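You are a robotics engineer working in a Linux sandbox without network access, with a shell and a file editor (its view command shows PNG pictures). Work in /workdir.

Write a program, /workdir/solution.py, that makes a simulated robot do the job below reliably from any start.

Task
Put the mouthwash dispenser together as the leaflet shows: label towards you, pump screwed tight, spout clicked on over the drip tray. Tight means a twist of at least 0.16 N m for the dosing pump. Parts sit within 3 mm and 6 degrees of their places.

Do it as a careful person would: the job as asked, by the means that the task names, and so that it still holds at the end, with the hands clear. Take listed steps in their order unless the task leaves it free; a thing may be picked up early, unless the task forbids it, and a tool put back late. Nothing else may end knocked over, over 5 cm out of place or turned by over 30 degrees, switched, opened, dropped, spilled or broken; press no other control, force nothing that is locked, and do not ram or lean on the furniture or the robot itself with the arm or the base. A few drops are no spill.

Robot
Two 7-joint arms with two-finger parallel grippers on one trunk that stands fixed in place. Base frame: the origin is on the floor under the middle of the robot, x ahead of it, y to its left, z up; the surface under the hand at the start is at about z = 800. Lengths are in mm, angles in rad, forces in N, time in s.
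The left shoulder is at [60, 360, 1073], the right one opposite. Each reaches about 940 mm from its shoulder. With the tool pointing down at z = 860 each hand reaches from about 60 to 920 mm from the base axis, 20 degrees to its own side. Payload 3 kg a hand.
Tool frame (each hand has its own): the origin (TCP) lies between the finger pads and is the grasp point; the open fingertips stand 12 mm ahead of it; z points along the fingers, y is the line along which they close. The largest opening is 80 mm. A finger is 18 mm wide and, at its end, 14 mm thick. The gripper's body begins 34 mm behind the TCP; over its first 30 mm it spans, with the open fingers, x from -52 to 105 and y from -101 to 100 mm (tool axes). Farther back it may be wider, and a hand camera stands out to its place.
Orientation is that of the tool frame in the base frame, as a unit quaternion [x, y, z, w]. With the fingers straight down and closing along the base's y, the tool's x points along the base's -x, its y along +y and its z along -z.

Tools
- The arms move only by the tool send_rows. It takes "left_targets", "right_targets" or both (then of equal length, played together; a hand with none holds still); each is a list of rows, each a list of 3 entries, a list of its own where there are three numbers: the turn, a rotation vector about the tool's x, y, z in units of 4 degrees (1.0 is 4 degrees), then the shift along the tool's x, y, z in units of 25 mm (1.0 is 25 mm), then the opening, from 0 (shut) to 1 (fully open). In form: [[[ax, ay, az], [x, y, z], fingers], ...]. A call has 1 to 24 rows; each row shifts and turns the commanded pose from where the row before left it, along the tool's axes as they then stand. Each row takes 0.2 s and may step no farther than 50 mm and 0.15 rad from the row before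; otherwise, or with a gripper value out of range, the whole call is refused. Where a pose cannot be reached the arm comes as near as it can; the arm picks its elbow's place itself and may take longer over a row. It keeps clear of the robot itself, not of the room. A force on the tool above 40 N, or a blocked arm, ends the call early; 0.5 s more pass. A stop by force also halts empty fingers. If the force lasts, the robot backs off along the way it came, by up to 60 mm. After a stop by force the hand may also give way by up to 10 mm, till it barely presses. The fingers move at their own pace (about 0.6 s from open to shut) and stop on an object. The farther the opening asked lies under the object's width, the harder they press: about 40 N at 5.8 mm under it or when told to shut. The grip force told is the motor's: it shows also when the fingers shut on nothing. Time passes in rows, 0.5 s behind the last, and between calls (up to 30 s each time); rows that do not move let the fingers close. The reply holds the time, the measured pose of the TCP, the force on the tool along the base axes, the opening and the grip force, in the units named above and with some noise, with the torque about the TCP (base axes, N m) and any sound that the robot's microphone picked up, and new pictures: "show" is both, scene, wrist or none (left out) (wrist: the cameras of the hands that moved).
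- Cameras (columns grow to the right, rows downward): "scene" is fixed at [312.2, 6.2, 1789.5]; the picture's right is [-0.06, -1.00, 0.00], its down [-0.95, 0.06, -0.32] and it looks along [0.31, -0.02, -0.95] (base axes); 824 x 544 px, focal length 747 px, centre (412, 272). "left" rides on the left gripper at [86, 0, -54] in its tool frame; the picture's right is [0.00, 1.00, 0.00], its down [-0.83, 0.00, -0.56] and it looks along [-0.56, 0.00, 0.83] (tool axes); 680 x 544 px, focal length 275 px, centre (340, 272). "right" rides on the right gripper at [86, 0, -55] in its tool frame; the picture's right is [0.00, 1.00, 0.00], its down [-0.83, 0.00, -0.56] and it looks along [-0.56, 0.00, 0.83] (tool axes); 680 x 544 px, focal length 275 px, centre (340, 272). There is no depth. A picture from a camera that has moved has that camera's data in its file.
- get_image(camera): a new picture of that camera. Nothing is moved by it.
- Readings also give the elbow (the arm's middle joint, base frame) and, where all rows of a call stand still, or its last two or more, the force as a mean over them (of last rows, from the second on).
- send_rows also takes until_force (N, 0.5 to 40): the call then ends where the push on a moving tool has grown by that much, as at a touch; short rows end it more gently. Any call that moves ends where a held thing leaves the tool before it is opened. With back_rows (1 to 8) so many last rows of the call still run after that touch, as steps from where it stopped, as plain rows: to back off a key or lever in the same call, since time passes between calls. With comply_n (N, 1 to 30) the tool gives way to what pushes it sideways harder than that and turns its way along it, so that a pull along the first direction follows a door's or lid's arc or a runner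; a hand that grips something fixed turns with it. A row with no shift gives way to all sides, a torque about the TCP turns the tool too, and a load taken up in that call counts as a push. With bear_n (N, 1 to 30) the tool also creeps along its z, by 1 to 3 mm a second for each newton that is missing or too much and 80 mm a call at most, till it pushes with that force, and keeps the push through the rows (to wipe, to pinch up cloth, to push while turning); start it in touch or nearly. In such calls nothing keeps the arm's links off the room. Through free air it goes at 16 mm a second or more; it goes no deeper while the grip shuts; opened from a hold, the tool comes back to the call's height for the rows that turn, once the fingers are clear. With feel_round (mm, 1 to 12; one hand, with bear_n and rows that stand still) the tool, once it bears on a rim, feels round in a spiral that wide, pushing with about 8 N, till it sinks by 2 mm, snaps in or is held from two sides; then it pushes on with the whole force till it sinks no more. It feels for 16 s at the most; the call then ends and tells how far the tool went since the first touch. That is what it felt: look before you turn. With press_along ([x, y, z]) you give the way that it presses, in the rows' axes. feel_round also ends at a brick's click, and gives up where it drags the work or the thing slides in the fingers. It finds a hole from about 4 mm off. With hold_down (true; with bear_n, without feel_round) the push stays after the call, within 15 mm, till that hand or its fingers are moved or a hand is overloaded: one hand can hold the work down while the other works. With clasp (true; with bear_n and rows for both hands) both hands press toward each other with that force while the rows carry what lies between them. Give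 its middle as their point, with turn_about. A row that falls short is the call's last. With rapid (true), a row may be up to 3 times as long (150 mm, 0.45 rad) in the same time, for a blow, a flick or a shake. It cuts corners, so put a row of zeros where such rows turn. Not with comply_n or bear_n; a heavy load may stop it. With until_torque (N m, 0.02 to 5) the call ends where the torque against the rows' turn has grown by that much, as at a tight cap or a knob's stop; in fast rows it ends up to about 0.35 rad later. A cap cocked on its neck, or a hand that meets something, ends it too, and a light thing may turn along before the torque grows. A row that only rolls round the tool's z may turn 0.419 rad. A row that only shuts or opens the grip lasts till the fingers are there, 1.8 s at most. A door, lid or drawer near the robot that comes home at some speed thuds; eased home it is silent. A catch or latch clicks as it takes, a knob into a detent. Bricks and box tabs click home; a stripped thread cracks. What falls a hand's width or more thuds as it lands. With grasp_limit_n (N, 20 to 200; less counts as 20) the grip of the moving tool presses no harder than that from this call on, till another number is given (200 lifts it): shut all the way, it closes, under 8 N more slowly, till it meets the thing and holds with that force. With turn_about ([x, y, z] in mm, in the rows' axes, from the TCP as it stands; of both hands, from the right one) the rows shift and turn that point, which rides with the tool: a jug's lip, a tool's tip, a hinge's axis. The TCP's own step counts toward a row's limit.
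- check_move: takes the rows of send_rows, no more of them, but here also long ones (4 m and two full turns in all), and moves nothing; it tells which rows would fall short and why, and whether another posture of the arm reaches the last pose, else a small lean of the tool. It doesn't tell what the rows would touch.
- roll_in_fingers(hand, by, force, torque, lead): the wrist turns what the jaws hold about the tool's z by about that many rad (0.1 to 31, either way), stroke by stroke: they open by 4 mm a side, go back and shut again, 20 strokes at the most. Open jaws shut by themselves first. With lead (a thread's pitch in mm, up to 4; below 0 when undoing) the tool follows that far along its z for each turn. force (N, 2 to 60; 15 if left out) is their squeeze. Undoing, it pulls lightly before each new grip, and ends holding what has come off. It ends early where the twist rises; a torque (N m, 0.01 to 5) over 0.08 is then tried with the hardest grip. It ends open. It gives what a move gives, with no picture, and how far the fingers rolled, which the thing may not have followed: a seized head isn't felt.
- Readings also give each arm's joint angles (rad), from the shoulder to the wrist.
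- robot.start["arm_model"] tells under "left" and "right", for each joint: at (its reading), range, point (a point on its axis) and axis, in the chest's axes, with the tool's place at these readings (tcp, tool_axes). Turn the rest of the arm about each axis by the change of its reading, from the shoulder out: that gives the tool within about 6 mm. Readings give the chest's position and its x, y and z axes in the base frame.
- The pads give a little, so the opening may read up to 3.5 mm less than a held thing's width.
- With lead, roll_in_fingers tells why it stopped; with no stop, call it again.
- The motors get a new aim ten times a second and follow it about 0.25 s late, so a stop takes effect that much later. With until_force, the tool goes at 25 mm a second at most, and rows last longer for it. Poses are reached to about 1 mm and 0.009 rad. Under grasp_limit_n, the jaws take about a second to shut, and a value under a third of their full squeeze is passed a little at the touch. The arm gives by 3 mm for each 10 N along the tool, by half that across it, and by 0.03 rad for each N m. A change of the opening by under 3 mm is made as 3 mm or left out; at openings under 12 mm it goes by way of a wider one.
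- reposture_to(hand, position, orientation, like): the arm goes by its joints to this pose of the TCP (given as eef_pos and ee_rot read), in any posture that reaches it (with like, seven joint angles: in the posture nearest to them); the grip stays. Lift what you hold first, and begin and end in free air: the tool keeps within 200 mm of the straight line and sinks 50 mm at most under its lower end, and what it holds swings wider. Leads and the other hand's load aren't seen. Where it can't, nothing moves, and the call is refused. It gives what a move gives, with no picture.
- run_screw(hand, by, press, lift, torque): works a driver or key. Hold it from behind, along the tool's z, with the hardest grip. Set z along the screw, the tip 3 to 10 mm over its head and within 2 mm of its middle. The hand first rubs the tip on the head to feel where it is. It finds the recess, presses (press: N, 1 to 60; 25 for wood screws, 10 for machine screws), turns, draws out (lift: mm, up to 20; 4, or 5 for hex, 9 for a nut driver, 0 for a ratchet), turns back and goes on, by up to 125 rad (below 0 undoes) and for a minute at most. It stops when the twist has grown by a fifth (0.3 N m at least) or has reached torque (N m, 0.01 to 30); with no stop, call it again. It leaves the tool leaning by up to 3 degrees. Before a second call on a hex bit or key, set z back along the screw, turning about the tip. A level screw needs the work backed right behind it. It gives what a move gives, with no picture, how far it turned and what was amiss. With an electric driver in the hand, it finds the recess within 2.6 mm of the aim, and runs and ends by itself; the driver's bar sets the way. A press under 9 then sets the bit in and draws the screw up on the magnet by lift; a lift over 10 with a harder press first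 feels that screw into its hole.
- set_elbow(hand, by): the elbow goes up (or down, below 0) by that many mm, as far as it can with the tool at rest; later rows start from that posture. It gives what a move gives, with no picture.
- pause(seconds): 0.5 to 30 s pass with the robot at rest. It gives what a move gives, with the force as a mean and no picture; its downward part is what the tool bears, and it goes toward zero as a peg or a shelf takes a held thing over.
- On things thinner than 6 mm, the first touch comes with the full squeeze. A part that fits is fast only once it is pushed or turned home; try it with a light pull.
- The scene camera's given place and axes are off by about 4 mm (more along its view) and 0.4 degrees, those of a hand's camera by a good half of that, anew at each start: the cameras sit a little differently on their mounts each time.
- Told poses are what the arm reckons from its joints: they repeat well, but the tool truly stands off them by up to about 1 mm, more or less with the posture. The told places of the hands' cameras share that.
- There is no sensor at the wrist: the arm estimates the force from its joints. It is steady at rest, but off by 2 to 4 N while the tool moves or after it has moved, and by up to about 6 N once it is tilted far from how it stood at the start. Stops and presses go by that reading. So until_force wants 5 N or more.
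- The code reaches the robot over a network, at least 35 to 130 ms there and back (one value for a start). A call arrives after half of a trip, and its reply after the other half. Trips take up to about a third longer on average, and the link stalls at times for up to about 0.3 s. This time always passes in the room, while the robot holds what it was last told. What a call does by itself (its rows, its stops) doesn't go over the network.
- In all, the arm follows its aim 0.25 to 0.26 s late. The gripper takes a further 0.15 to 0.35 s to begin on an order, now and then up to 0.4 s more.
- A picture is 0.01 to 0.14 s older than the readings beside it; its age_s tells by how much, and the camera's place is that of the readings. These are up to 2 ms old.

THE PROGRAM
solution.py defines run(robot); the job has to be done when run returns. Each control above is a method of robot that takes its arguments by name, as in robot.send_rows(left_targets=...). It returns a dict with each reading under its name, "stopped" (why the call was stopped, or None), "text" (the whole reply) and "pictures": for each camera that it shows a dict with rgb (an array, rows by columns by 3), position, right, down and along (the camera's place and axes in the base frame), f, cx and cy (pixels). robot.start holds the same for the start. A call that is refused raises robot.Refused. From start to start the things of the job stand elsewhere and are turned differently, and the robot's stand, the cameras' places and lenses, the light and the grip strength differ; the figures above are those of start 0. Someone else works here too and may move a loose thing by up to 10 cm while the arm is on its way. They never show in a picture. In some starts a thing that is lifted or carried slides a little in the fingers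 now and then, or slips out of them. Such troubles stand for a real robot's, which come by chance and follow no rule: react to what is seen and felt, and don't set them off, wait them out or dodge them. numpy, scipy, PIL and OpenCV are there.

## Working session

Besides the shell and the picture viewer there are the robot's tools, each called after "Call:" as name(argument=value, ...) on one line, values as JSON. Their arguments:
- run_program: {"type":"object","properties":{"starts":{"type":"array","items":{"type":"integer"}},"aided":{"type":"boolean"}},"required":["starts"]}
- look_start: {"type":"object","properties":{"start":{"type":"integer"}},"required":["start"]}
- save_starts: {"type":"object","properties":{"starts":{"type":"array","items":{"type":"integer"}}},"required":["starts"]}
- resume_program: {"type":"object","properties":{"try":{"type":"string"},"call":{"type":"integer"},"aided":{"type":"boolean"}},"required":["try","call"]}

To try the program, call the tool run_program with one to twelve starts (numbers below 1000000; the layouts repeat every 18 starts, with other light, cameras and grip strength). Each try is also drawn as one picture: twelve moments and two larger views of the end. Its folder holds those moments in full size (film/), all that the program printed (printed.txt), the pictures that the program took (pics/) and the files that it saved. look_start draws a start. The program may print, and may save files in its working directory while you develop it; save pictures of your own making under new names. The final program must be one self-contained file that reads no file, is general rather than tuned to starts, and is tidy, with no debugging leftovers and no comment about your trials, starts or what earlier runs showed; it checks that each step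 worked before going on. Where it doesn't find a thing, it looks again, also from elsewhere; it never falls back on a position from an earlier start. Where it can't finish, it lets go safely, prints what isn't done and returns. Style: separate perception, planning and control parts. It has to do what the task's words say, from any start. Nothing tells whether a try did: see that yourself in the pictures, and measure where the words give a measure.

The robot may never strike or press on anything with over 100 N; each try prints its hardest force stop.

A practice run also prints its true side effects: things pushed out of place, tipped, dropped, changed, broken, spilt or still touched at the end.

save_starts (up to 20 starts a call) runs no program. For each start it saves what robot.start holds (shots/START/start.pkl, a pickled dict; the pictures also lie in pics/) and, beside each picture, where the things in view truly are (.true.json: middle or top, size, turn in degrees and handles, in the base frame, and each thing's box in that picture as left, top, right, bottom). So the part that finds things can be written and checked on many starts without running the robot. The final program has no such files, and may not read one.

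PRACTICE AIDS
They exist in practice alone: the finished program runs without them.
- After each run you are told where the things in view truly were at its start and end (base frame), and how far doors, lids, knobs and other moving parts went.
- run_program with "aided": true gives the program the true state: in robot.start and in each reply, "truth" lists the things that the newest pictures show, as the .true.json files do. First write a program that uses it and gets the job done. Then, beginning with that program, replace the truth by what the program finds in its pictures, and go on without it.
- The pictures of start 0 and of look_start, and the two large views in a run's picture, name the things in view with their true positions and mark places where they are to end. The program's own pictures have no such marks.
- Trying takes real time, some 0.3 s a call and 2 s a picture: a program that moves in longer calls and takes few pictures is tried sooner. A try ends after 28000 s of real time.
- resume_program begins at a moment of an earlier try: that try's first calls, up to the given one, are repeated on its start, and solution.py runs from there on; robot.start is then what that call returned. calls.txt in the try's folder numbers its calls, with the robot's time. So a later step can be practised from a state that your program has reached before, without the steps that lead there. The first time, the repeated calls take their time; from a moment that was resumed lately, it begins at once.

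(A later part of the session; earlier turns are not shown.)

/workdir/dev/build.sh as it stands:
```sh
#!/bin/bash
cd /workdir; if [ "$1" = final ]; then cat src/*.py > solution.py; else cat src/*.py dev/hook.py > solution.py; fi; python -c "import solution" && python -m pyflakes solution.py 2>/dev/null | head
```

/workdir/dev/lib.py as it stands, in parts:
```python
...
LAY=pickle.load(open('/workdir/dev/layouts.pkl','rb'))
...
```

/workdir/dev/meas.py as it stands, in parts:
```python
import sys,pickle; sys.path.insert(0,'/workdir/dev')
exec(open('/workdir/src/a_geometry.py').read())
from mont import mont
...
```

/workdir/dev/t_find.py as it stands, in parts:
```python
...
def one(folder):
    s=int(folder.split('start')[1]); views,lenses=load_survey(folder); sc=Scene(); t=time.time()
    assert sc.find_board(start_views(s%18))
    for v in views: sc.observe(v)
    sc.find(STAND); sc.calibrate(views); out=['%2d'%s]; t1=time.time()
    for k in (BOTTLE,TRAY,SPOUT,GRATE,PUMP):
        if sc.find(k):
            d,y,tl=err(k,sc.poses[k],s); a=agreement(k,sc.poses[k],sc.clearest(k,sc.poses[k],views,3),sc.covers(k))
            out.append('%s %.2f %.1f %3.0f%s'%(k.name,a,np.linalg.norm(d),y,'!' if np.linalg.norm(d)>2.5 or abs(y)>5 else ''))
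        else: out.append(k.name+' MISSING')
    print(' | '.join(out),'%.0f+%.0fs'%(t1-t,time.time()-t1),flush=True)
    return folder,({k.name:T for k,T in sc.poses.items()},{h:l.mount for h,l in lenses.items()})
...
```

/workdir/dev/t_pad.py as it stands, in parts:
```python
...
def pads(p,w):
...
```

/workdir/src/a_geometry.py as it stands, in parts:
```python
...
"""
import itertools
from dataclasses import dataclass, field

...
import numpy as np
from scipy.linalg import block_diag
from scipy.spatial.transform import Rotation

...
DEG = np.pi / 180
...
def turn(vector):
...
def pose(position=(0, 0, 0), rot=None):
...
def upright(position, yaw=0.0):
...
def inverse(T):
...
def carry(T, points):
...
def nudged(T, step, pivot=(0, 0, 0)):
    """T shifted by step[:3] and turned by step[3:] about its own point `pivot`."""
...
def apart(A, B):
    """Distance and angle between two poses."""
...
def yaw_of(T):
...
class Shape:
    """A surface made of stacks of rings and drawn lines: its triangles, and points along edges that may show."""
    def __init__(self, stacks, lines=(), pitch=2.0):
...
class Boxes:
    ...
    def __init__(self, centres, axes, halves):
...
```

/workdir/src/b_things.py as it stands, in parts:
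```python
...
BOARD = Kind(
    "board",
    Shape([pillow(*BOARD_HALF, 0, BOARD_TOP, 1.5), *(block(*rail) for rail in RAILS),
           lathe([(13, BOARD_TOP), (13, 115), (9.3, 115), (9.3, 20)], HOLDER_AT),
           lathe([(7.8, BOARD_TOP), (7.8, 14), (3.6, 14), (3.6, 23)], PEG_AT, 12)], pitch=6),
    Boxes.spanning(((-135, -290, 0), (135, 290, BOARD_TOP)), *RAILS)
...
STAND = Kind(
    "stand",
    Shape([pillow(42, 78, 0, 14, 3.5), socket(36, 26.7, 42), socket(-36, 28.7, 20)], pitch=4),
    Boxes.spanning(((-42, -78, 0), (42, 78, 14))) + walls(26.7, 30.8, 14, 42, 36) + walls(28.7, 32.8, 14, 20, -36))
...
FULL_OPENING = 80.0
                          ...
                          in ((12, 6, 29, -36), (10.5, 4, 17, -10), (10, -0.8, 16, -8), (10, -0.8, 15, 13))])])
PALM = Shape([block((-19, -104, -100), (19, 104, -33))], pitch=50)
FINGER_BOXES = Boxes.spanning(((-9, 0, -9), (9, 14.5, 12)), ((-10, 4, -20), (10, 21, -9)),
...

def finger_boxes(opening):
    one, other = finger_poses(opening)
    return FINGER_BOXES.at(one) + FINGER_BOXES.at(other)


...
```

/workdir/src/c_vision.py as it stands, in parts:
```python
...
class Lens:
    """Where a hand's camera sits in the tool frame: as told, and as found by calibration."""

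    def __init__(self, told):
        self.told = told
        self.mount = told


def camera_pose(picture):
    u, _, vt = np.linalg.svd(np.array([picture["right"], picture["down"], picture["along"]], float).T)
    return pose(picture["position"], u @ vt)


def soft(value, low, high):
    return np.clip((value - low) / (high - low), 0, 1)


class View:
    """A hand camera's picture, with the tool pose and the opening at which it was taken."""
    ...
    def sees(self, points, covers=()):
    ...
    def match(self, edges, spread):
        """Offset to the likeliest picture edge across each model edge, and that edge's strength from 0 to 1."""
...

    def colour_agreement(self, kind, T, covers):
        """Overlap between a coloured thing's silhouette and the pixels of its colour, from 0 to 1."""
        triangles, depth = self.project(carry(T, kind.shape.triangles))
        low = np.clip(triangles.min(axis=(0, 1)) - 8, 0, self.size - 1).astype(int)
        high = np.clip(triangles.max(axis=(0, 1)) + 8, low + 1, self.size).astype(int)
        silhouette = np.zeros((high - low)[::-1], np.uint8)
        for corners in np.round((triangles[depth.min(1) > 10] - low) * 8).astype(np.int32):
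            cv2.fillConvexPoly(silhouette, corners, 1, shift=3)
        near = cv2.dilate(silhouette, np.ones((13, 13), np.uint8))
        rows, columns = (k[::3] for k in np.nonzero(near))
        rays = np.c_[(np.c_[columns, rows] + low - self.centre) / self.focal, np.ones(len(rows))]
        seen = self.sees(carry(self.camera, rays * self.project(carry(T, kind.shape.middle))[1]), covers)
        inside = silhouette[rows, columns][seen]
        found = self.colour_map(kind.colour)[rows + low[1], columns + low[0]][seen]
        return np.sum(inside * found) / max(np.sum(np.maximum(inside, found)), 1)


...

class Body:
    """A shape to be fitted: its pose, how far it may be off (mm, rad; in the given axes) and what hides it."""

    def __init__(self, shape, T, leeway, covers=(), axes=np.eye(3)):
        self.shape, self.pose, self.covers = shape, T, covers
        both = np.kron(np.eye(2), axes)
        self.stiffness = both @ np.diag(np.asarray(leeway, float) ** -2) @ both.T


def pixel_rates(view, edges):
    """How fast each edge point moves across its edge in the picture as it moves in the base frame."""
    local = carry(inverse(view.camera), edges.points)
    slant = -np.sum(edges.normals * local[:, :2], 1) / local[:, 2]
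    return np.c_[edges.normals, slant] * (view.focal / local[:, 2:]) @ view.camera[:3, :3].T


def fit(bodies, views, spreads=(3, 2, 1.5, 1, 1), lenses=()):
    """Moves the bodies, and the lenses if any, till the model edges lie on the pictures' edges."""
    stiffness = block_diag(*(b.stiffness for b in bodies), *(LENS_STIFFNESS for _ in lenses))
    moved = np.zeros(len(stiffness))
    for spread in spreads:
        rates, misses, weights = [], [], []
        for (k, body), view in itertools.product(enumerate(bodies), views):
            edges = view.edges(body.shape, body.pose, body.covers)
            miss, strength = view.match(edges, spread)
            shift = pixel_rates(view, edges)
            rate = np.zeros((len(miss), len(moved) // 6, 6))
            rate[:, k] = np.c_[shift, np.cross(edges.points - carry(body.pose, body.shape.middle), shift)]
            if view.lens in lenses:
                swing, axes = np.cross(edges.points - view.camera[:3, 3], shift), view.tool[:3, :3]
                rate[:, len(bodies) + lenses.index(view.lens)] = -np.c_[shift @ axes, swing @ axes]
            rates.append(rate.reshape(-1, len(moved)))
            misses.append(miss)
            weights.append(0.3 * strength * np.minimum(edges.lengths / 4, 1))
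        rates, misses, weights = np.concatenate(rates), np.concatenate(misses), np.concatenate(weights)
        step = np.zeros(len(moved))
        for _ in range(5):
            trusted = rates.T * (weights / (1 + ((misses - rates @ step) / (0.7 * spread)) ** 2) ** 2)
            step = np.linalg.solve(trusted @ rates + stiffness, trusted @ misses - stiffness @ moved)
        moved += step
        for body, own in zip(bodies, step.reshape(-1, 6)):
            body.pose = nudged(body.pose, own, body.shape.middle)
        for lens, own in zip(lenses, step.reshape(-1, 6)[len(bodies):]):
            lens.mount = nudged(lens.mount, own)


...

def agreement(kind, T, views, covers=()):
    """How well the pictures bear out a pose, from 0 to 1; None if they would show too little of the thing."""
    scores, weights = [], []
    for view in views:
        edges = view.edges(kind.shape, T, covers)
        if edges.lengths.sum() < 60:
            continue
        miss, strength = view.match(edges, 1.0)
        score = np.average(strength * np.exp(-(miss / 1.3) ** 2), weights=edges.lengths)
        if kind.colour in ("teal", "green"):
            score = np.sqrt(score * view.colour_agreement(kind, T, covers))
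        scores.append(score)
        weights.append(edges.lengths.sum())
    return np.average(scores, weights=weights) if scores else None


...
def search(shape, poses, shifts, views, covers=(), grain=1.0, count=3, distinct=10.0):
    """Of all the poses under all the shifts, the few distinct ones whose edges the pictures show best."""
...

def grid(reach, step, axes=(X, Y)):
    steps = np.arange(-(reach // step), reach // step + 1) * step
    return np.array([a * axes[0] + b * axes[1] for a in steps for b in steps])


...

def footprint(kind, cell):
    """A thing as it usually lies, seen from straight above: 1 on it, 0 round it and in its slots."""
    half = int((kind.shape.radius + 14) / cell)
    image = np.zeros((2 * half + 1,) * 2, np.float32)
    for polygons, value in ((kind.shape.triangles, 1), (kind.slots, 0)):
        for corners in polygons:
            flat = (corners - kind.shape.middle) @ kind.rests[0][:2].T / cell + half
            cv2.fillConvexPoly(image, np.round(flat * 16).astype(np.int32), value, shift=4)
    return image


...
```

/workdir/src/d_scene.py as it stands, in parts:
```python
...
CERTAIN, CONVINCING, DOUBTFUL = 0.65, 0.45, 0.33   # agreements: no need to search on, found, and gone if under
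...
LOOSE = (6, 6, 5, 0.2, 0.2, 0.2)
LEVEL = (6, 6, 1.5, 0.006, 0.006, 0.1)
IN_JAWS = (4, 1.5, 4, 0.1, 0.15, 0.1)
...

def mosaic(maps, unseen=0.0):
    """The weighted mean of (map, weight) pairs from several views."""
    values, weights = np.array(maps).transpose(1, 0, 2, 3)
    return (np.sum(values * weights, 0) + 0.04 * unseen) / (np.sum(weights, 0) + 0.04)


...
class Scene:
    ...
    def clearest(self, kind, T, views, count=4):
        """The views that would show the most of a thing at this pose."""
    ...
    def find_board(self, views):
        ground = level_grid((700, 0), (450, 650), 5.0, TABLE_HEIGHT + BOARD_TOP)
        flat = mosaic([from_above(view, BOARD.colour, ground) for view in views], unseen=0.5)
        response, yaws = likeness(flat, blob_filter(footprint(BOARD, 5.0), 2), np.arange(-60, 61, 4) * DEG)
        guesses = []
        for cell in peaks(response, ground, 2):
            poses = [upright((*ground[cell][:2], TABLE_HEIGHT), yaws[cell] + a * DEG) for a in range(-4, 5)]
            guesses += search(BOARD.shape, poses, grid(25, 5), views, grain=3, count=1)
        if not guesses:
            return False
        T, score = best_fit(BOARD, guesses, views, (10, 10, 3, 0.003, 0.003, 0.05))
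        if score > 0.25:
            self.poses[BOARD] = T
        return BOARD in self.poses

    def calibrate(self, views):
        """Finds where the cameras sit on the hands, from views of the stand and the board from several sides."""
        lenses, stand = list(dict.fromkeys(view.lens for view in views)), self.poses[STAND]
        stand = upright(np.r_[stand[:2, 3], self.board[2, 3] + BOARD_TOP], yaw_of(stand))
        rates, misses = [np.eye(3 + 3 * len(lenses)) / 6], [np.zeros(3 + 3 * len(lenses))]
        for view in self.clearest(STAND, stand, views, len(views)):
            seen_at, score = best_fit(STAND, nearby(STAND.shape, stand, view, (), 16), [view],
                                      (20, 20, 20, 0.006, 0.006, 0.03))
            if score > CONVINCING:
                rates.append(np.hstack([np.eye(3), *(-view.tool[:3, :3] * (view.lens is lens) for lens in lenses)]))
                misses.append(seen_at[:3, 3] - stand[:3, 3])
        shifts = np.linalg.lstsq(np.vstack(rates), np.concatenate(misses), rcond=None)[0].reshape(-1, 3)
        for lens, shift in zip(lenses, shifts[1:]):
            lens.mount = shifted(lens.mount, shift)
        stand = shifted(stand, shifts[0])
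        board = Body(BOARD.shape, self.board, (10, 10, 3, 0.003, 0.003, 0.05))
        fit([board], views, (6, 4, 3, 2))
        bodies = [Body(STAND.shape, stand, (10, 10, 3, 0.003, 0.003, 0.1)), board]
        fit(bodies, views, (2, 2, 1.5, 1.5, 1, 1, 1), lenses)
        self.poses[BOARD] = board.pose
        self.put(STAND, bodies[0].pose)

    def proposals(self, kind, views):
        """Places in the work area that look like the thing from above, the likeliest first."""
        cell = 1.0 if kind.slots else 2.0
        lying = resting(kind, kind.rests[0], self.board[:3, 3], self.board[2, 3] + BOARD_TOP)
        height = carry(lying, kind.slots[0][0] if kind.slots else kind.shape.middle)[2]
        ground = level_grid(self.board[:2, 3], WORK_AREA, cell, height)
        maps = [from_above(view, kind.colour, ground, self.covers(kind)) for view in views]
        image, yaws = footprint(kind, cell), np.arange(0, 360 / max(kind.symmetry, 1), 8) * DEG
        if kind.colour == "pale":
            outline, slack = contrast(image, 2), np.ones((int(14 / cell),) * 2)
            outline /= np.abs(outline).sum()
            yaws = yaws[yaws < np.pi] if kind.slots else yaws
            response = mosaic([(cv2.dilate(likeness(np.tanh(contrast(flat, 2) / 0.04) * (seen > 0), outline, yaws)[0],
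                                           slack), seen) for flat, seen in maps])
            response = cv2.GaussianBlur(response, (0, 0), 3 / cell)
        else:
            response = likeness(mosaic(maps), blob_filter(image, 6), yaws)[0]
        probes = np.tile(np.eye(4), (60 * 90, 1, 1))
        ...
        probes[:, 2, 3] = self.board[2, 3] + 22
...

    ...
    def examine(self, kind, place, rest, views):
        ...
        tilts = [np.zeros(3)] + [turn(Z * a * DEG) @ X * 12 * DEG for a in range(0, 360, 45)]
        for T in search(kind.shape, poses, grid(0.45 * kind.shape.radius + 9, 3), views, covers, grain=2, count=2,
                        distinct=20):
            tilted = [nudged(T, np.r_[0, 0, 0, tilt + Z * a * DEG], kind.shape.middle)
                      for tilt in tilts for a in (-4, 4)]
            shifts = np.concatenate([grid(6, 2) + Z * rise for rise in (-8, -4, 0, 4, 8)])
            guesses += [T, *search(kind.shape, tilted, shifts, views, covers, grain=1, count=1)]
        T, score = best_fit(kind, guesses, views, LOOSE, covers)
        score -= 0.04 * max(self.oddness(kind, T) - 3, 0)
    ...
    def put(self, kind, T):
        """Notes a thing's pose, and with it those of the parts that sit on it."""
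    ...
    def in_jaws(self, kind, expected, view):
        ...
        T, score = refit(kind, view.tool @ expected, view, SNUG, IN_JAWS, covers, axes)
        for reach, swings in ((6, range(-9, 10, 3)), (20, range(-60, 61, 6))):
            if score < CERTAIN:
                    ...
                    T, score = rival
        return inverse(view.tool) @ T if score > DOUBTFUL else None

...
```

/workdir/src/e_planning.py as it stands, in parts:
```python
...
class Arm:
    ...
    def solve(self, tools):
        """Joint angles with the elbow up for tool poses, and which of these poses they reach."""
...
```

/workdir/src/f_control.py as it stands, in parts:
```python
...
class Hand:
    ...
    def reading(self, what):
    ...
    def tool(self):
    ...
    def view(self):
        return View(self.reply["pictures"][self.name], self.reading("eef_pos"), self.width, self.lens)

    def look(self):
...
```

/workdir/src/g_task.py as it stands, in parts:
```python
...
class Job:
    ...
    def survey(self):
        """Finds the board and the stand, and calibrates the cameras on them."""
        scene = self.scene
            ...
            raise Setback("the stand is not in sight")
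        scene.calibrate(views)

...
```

```bash
cd /workdir && export OMP_NUM_THREADS=1 && python - <<'E'
p='src/a_geometry.py'; s=open(p).read()
s=s.replace("import itertools\n","import copy\nimport itertools\n").replace("from scipy.linalg import block_diag\n","")
open(p,'w').write(s)

p='src/b_things.py'; s=open(p).read()
s=s.replace("PALM = Shape(","""PAD_OUTLINE = np.array([[(9.45, 2.5, 8.95), (9.45, 9, 8.95)], [(9.45, 9, 8.95), (9.45, 9, -5.85)],
                        [(9.45, 8, -5.85), (-7.6, 8, -5.85)], [(-7.6, 8, -5.85), (-7.6, 1, -5.85)]])
PALM = Shape(""")
s=s.replace("def finger_boxes(",'''def pads(opening):
    """The edges of the two dark finger pads that a hand's camera sees."""
    return Shape([], [(*(line + Y * opening / 2) * (1, side, 1), X) for line in PAD_OUTLINE for side in (1, -1)], 0.7)


def finger_boxes(''')
open(p,'w').write(s)

p='src/c_vision.py'; s=open(p).read()
s=s.replace('''    def __init__(self, told):
        self.told = told
        self.mount = told
''','''    def __init__(self, told):
        self.told = self.mount = told
        self.quality = 0.0

    def calibrate(self, view, opening):
        """Finds the mount from where the finger pads show in a view, unless an earlier view showed them better."""
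        view, shape = copy.copy(view), pads(opening)
        view.covers, view.lens = [], Lens(self.told)
        guesses = search(shape, [view.tool], lattice((9, 8, 9), 0.8, view.tool[:3, :3]), [view], (), 0.5, 3, 2.0)
        for T in guesses:
            T = fit(shape, T, [view], (3, 3, 3, 1e-4, 1e-4, 1e-4))
            quality = view.edge_agreement(view.edges(shape, T))
            if quality > max(self.quality, 0.4):
                self.mount, self.quality = inverse(T) @ view.tool @ self.told, quality
''')
s=s.replace('''    def colour_agreement(self''','''    def edge_agreement(self, edges):
        """How much of the model edges' length lies on picture edges, from 0 to 1."""
        miss, strength = self.match(edges, 1.0)
        return np.sum(edges.lengths * strength * np.exp(-(miss / 1.3) ** 2)) / max(edges.lengths.sum(), 1)

    def colour_agreement(self''')
s=s.replace('''        miss, strength = view.match(edges, 1.0)
        score = np.average(strength * np.exp(-(miss / 1.3) ** 2), weights=edges.lengths)
''','''        score = view.edge_agreement(edges)
''')
a=s.index("class Body:"); b=s.index("def pixel_rates")
s=s[:a]+s[b:]
a=s.index("def fit(bodies"); b=s.index("def agreement(")
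s=s[:a]+'''def fit(shape, T, views, leeway, covers=(), axes=np.eye(3), spreads=(3, 2, 1.5, 1, 1)):
    """Moves a shape till its edges lie on the pictures' edges; the leeway (mm, rad) is given in these axes."""
    both = np.kron(np.eye(2), axes)
    stiffness, moved = both @ np.diag(np.asarray(leeway, float) ** -2) @ both.T, np.zeros(6)
    for spread in spreads:
        rates, misses, weights = [], [], []
        for view in views:
            edges = view.edges(shape, T, covers)
            miss, strength = view.match(edges, spread)
            shift = pixel_rates(view, edges)
            rates.append(np.c_[shift, np.cross(edges.points - carry(T, shape.middle), shift)])
            misses.append(miss)
            weights.append(0.3 * strength * np.minimum(edges.lengths / 4, 1))
        rates, misses, weights = np.concatenate(rates), np.concatenate(misses), np.concatenate(weights)
        step = np.zeros(6)
        for _ in range(5):
            trusted = rates.T * (weights / (1 + ((misses - rates @ step) / (0.7 * spread)) ** 2) ** 2)
            step = np.linalg.solve(trusted @ rates + stiffness, trusted @ misses - stiffness @ moved)
        moved += step
        T = nudged(T, step, shape.middle)
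    return T


'''+s[b:]
a=s.index("def grid("); b=s.index("def footprint(")
s=s[:a]+'''def lattice(reaches, step, axes=np.eye(3)):
    """Shifts one step apart, out to these reaches along the axes."""
    return np.array(list(itertools.product(*(np.arange(-(r // step), r // step + 1) for r in reaches)))) * step @ axes.T


def best_fit(kind, guesses, views, leeway, covers=(), axes=np.eye(3)):
    """Fits each guess, then the best one's lookalikes; gives the best pose and its agreement."""
    def settle(T):
        T = fit(kind.shape, T, views, leeway, covers, axes)
        return T, agreement(kind, T, views, covers) or 0.0

    best = max(map(settle, guesses), key=lambda result: result[1])
    for _ in range(2 if kind.lookalikes else 0):
        rival = max((settle(best[0] @ T) for T in kind.lookalikes), key=lambda result: result[1])
        if rival[1] <= best[1] + 0.005:
            break
        best = rival
    return best


def refit(kind, expected, view, snug, free, covers, axes=np.eye(3)):
    """A pose close to the expected one and its agreement, unless a pose farther off fits the view clearly better."""
    T = fit(kind.shape, expected, [view], snug, covers, axes)
    score = agreement(kind, T, [view], covers) or 0.0
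    guesses = search(kind.shape, [expected], lattice(free[:3], 1.0, axes), [view], covers, 0.5, 3, 2.0)
    rival = best_fit(kind, [expected, *guesses], [view], free, covers, axes)
    margin = max(0.06, 60 / (view.edges(kind.shape, T, covers).lengths.sum() + 1))
    return rival if rival[1] > score + margin else (T, score)


'''+s[b:]
open(p,'w').write(s)

p='src/d_scene.py'; s=open(p).read()
a=s.index("    def calibrate("); b=s.index("    def proposals(")
s=s[:a]+'''    def level(self, views):
        """Fits the board and the stand to many views, both lying level and the one on the other."""
        self.poses[BOARD] = fit(BOARD.shape, self.board, views, (10, 10, 3, 0.003, 0.003, 0.05), spreads=(6, 4, 2, 1))
        stand = upright(self.poses[STAND][:3, 3], yaw_of(self.poses[STAND]))
        views = self.clearest(STAND, stand, views, 6)
        guesses = search(STAND.shape, [stand], lattice((4, 4, 4), 1.0), views, (), 0.5, 3, 1.5)
        self.put(STAND, best_fit(STAND, guesses, views, (3, 3, 3, 0.002, 0.002, 0.02))[0])

'''+s[b:]
s=s.replace("grid(25, 5)","lattice((25, 25, 0), 5)")
s=s.replace("""        for T in search(kind.shape, poses, grid(0.45 * kind.shape.radius + 9, 3), views, covers, grain=2, count=2,
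                        distinct=20):
""","""        reach = 0.45 * kind.shape.radius + 9
        for T in search(kind.shape, poses, lattice((reach, reach, 0), 3), views, covers, grain=2, count=2, distinct=20):
""")
s=s.replace("""            shifts = np.concatenate([grid(6, 2) + Z * rise for rise in (-8, -4, 0, 4, 8)])
            guesses += [T, *search(kind.shape, tilted, shifts, views, covers, grain=1, count=1)]
""","""            guesses += [T, *search(kind.shape, tilted, lattice((6, 6, 4), 2) * (1, 1, 2), views, covers, count=1)]
""")
s=s.replace("LEVEL = (6, 6, 1.5,","LEVEL = (6, 6, 0.4,")
a=s.index("        for reach, swings in ((6"); b=s.index("        return inverse(view.tool) @ T if score")
s=s[:a]+'''        for turns, reach in SLIDES:
            if score < CERTAIN:
                poses = [view.tool @ pose(rot=turn(vector * DEG)) @ inverse(view.tool) @ T for vector in turns]
                shifts = lattice((reach, 0, reach), max(reach / 8, 1), axes)
                guesses = search(kind.shape, poses, shifts, [view], covers, 0.7, 3, 4.0)
                rival = best_fit(kind, guesses, [view], IN_JAWS, covers, axes)
                if rival[1] > score + 0.06:
                    T, score = rival
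'''+s[b:]
s=s.replace("""

def mosaic(""","""
# How a thing may have moved in the jaws, the likeliest first: turns (degrees about the tool's axes) and a shift.
SLIDES = [(lattice((0, 10, 0), 2.5), 7), (lattice((9, 3, 9), 3), 2), (lattice((0, 60, 0), 5), 20)]


def mosaic(""",1)
open(p,'w').write(s)

p='src/f_control.py'; s=open(p).read()
s=s.replace('''        return View(self.reply["pictures"][self.name], self.reading("eef_pos"), self.width, self.lens)
''','''        view = View(self.reply["pictures"][self.name], self.reading("eef_pos"), self.width, self.lens)
        if self.lens.quality < 0.75 and self.width > FULL_OPENING - 1:
            self.lens.calibrate(view, self.width)
        return view
''')
open(p,'w').write(s)
p='src/g_task.py'; s=open(p).read()
s=s.replace('"""Finds the board and the stand, and calibrates the cameras on them."""','"""Finds the board and the stand."""').replace("scene.calibrate(views)","scene.level(views)")
open(p,'w').write(s)
p='dev/t_find.py'; s=open(p).read()
s=s.replace("    assert sc.find_board","    for v in views:\n        if v.lens.quality<.75: v.lens.calibrate(v,80)\n    assert sc.find_board").replace("sc.calibrate(views); out=['%2d'%s]","sc.level(views); out=['%2d %.2f %.2f %s'%(s,*[l.quality for l in lenses.values()],sc.poses[STAND][:3,3]+(0,0,21)-LAY[s%18]['dispenser stand']['centre'])]")
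open(p,'w').write(s)
E
dev/build.sh; time python dev/t_find.py
```

```text
37 0.87 0.87 [-0.3 -0.3  0.8] | bottle 0.77 1.3  -1 | tray 0.80 1.8   0 | spout 0.79 0.7   0 | grate 0.81 1.7   1 | pump 0.62 0.8  90! 6+15s
36 0.89 0.87 [ 1.4 -0.6 -1.8] | bottle 0.80 0.7  -1 | tray 0.78 3.2  -1! | spout 0.74 2.7   1! | grate 0.76 1.6   0 | pump 0.59 1.0   1 12+35s
38 0.93 0.87 [2.1 0.2 0.5] | bottle 0.80 1.0   1 | tray 0.84 0.3  -1 | spout 0.75 2.3   1 | grate 0.78 1.3  -0 | pump 0.70 1.1   0 6+33s
39 0.85 0.94 [ 0.  -0.1  0.1] | bottle 0.79 1.4   1 | tray 0.70 1.2   0 | spout 0.72 0.6  -0 | grate 0.73 0.3   0 | pump 0.69 0.4   0 11+14s
40 0.82 0.92 [ 0.1  0.8 -0.2] | bottle 0.76 1.2  -0 | tray 0.74 2.6  -0! | spout 0.83 2.0   0 | grate 0.77 0.3   0 | pump 0.65 1.0  -0 11+15s
42 0.94 0.83 [ 0.2 -0.3 -0.3] | bottle 0.83 0.9   1 | tray 0.75 1.0  -1 | spout 0.73 3.4   1! | grate 0.75 1.0   0 | pump 0.66 3.8  -0! 6+15s
41 0.91 0.91 [ 0.5  0.7 -0.3] | bottle 0.76 1.3   0 | tray 0.77 1.7   0 | spout 0.79 0.9   0 | grate 0.79 1.2  -0 | pump 0.65 0.8  -0 9+30s
44 0.92 0.90 [0.1 2.  0.2] | bottle 0.77 0.8  -1 | tray 0.74 1.1   0 | spout 0.76 2.2   0 | grate 0.84 2.0   0 | pump 0.64 0.3  -0 14+16s
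43 0.94 0.81 [ 0.1 -0.1  0.4] | bottle 0.78 0.4  -0 | tray 0.80 0.2   0 | spout 0.80 0.9   0 | grate 0.64 0.4  -1 | pump 0.68 1.3  -0 14+27s
46 0.81 0.90 [ 0.8 -0.6 -0.5] | bottle 0.82 1.9   0 | tray 0.85 1.0   1 | spout 0.78 1.0  -0 | grate 0.81 0.2  -0 | pump 0.69 1.2  -1 6+18s
45 0.90 0.89 [-1.1  0.1  1.1] | bottle 0.78 2.1   0 | tray 0.69 0.9   1 | spout 0.80 1.9   0 | grate 0.79 1.3   0 | pump 0.64 1.1  -0 6+28s
47 0.86 0.93 [0.9 0.  1.7] | bottle 0.77 0.6  -1 | tray 0.77 1.5  -1 | spout 0.78 1.0   0 | grate 0.69 1.2   0 | pump 0.65 3.0   1! 15+18s
12 0.75 0.87 [-0.2  0.9  0.1] | bottle 0.74 0.9   0 | tray 0.72 2.0  -1 | spout 0.74 1.6   1 | grate MISSING | pump 0.60 1.8  -0 16+58s
49 0.88 0.92 [-0.5 -0.3  0.9] | bottle 0.74 1.6   0 | tray 0.73 1.5  -0 | spout 0.76 2.8  -1! | grate 0.72 1.1  -1 | pump 0.56 0.7   0 16+45s
50 0.88 0.92 [-0.7 -0.   0.7] | bottle 0.82 1.3   0 | tray 0.83 1.0  -0 | spout 0.71 1.3   0 | grate 0.71 2.7   0! | pump 0.59 2.2   1 16+45s
51 0.81 0.91 [-0.  -0.3  0.4] | bottle 0.76 0.3  -2 | tray 0.72 2.2   0 | spout 0.80 0.5  -0 | grate 0.82 0.9  -0 | pump 0.66 0.9 -92! 15+44s
16 0.92 0.90 [ 0.  -0.2 -0.2] | bottle 0.81 1.2   0 | tray 0.77 1.4  -1 | spout 0.80 0.8  -0 | grate 0.83 0.7   0 | pump 0.69 0.5   2 7+16s
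53 0.91 0.92 [-0.2  0.4  0. ] | bottle 0.71 0.7   0 | tray 0.70 1.1   0 | spout 0.74 0.8  -1 | grate 0.70 1.4   0 | pump 0.48 4.5  -0! 6+42s
real	6m14.536s
user	11m34.832s
sys	0m2.752s
```

```bash
cd /workdir && export OMP_NUM_THREADS=1 && python - <<'E'
p='src/c_vision.py'; s=open(p).read()
a=s.index("def fit(shape"); b=s.index("def agreement(")
s=s[:a]+'''def edge_equations(view, shape, T, covers, spread):
    """For each edge point: its miss in pixels, its weight, and how the shape's shift and turn would change the miss;
    then the same for a turn of the camera about the TCP."""
    edges = view.edges(shape, T, covers)
    miss, strength = view.match(edges, spread)
    shift = pixel_rates(view, edges)
    own = np.c_[shift, np.cross(edges.points - carry(T, shape.middle), shift)]
    camera = np.cross(shift, edges.points - view.tool[:3, 3]) @ view.tool[:3, :3]
    return miss, 0.3 * strength * np.minimum(edges.lengths / 4, 1), own, camera


def robust_step(rates, misses, weights, stiffness, moved, spread):
    """The step that best removes the misses, heeding wild ones little and the way moved so far as a spring."""
    step = np.zeros(len(moved))
    for _ in range(5):
        trusted = rates.T * (weights / (1 + ((misses - rates @ step) / (0.7 * spread)) ** 2) ** 2)
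        step = np.linalg.solve(trusted @ rates + stiffness, trusted @ misses - stiffness @ moved)
    return step


def fit(shape, T, views, leeway, covers=(), axes=np.eye(3), spreads=(3, 2, 1.5, 1, 1)):
    """Moves a shape till its edges lie on the pictures' edges; the leeway (mm, rad) is given in these axes."""
    both = np.kron(np.eye(2), axes)
    stiffness, moved = both @ np.diag(np.asarray(leeway, float) ** -2) @ both.T, np.zeros(6)
    for spread in spreads:
        misses, weights, rates, _ = map(np.concatenate, zip(*(edge_equations(view, shape, T, covers, spread)
                                                              for view in views)))
        step = robust_step(rates, misses, weights, stiffness, moved, spread)
        moved += step
        T = nudged(T, step, shape.middle)
    return T


def fit_with_lenses(shapes, poses, views, leeway):
    """Like `fit`, for several shapes at once, and turning each camera about its TCP as well."""
    lenses, poses = list(dict.fromkeys(view.lens for view in views)), list(poses)
    stiffness = np.diag(np.r_[np.tile(leeway, len(shapes)), np.full(3 * len(lenses), 0.005)] ** -2.0)
    moved = np.zeros(len(stiffness))
    for spread in (3, 2, 2, 1.5, 1.5, 1, 1, 1):
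        equations = []
        for (shape, T), view in itertools.product(zip(shapes, poses), views):
            miss, weight, own, camera = edge_equations(view, shape, T, (), spread)
            equations.append((np.hstack([own * (other is shape) for other in shapes]
                                        + [camera * (lens is view.lens) for lens in lenses]), miss, weight))
        step = robust_step(*map(np.concatenate, zip(*equations)), stiffness, moved, spread)
        moved += step
        poses = [nudged(T, step[6 * k:6 * k + 6], shape.middle) for k, (shape, T) in enumerate(zip(shapes, poses))]
        for lens, vector in zip(lenses, step[6 * len(shapes):].reshape(-1, 3)):
            lens.mount = pose(rot=turn(vector)) @ lens.mount
    return poses


'''+s[b:]
open(p,'w').write(s)
p='src/d_scene.py'; s=open(p).read()
a=s.index("    def level("); b=s.index("    def proposals(")
s=s[:a]+'''    def calibrate(self, views):
        """Finds how the cameras are turned on the hands, from views of the board and the stand from many sides."""
        leeway = (10, 10, 3, 0.002, 0.002, 0.05)
        board = fit(BOARD.shape, self.board, views, leeway, spreads=(6, 4, 3, 2))
        stand = upright(self.poses[STAND][:3, 3], yaw_of(self.poses[STAND]))
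        stand = search(STAND.shape, [stand], lattice((4, 4, 4), 1.0), views, count=1)[0]
        self.poses[BOARD], self.poses[STAND] = fit_with_lenses((BOARD.shape, STAND.shape), (board, stand), views, leeway)

'''+s[b:]
open(p,'w').write(s)
p='src/g_task.py'; s=open(p).read()
s=s.replace('"""Finds the board and the stand."""','"""Finds the board and the stand, and calibrates the cameras on them."""').replace("scene.level(views)","scene.calibrate(views)")
open(p,'w').write(s)
p='dev/t_find.py'; s=open(p).read()
s=s.replace("sc.level(views); out=['%2d %.2f %.2f %s'%(s,*[l.quality for l in lenses.values()],","sc.calibrate(views); out=['%2d %.2f %.2f %s'%(s,*[apart(l.mount,l.told)[1]/DEG for l in lenses.values()],")
open(p,'w').write(s)
E
dev/build.sh; time python dev/t_find.py
```

```text
37 0.15 0.21 [-0.5  0.2  0.6] | bottle 0.78 1.1  -1 | tray 0.84 1.4   0 | spout 0.79 0.9   0 | grate 0.83 0.7   1 | pump 0.68 0.6  90! 7+17s
36 0.15 0.42 [ 0.2 -0.2 -0.6] | bottle 0.81 0.7  -0 | tray 0.83 1.0  -1 | spout 0.79 1.9   0 | grate 0.84 0.5   1 | pump 0.75 1.3   1 15+17s
38 0.04 0.49 [ 0.3 -0.   0.4] | bottle 0.80 0.5   0 | tray 0.84 0.4  -1 | spout 0.82 1.3   0 | grate 0.85 0.9  -1 | pump 0.75 0.8   0 7+18s
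39 0.33 0.11 [0.2 0.1 0.2] | bottle 0.82 0.5   0 | tray 0.73 0.5  -0 | spout 0.77 0.2  -0 | grate 0.82 0.4   0 | pump 0.71 0.5   0 15+17s
40 0.24 0.13 [ 0.4  0.4 -0.1] | bottle 0.79 0.9  -0 | tray 0.76 2.2   0 | spout 0.85 1.2   0 | grate 0.80 0.5   0 | pump 0.68 0.6  -0 12+17s
41 0.27 0.11 [ 0.3  0.7 -0.1] | bottle 0.79 1.0   0 | tray 0.77 1.0   0 | spout 0.83 0.5   0 | grate 0.84 1.0  -0 | pump 0.69 0.6   0 10+19s
42 0.10 0.35 [ 0.3 -0.1 -0.1] | bottle 0.84 0.6   1 | tray 0.82 0.1  -0 | spout 0.79 0.5   0 | grate 0.85 0.3   0 | pump 0.76 0.4  -0 7+18s
44 0.38 0.18 [-0.2  1.4  0.6] | bottle 0.76 0.6  -0 | tray 0.76 0.7   1 | spout 0.73 1.5   0 | grate 0.84 1.8   1 | pump 0.66 0.8  -0 15+18s
43 0.06 0.11 [ 0.1 -0.   0.6] | bottle 0.80 0.3  -0 | tray 0.80 0.3   0 | spout 0.82 1.2   0 | grate 0.63 0.8  -1 | pump 0.69 1.8  -0 15+32s
45 0.18 0.29 [-0.8  0.2  0.7] | bottle 0.82 1.2  -1 | tray 0.69 1.6   1 | spout 0.80 1.9  -0 | grate 0.83 1.4  -0 | pump 0.65 1.2  -0 7+18s
46 0.20 0.22 [ 0.2  0.1 -0.2] | bottle 0.84 0.8   0 | tray 0.86 0.5   0 | spout 0.81 0.4  -0 | grate 0.89 0.6  -0 | pump 0.72 0.4  -1 7+18s
47 0.26 0.41 [ 0.  -0.1  0.5] | bottle 0.81 0.4   0 | tray 0.79 0.6  -1 | spout 0.78 0.3   0 | grate 0.71 1.2   0 | pump 0.72 2.1   1 15+16s
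49 0.37 0.15 [-0.3 -0.3  0.1] | bottle 0.77 0.8   0 | tray 0.74 0.6   0 | spout 0.78 0.9  -0 | grate 0.80 1.1  -0 | pump 0.68 0.3  -0 14+19s
12 0.18 0.09 [0.  1.  0.2] | bottle 0.76 0.7   1 | tray 0.73 1.1  -0 | spout 0.75 0.9   1 | grate 0.60 1.4 179! | pump 0.64 2.1  -1 16+54s
50 0.14 0.20 [-0.3  0.3  0.3] | bottle 0.81 0.8  -0 | tray 0.83 0.6  -1 | spout 0.73 0.5  -0 | grate 0.81 1.4   0 | pump 0.63 1.1   1 15+41s
51 0.42 0.15 [ 0.2 -0.3  0.4] | bottle 0.81 0.6  -2 | tray 0.76 1.0   1 | spout 0.80 0.3  -0 | grate 0.80 1.0   0 | pump 0.66 3.2 -94! 15+41s
16 0.11 0.18 [ 0.1 -0.  -0.1] | bottle 0.82 1.1   0 | tray 0.78 1.1  -1 | spout 0.79 0.7   0 | grate 0.85 0.5   1 | pump 0.70 0.6   2 7+17s
53 0.30 0.09 [-0.   0.1  0.2] | bottle 0.76 0.4   0 | tray 0.73 0.7   0 | spout 0.79 0.5  -0 | grate 0.85 0.5   0 | pump 0.69 0.3  -0 7+17s
real	5m17.362s
user	10m16.038s
sys	0m2.715s
```

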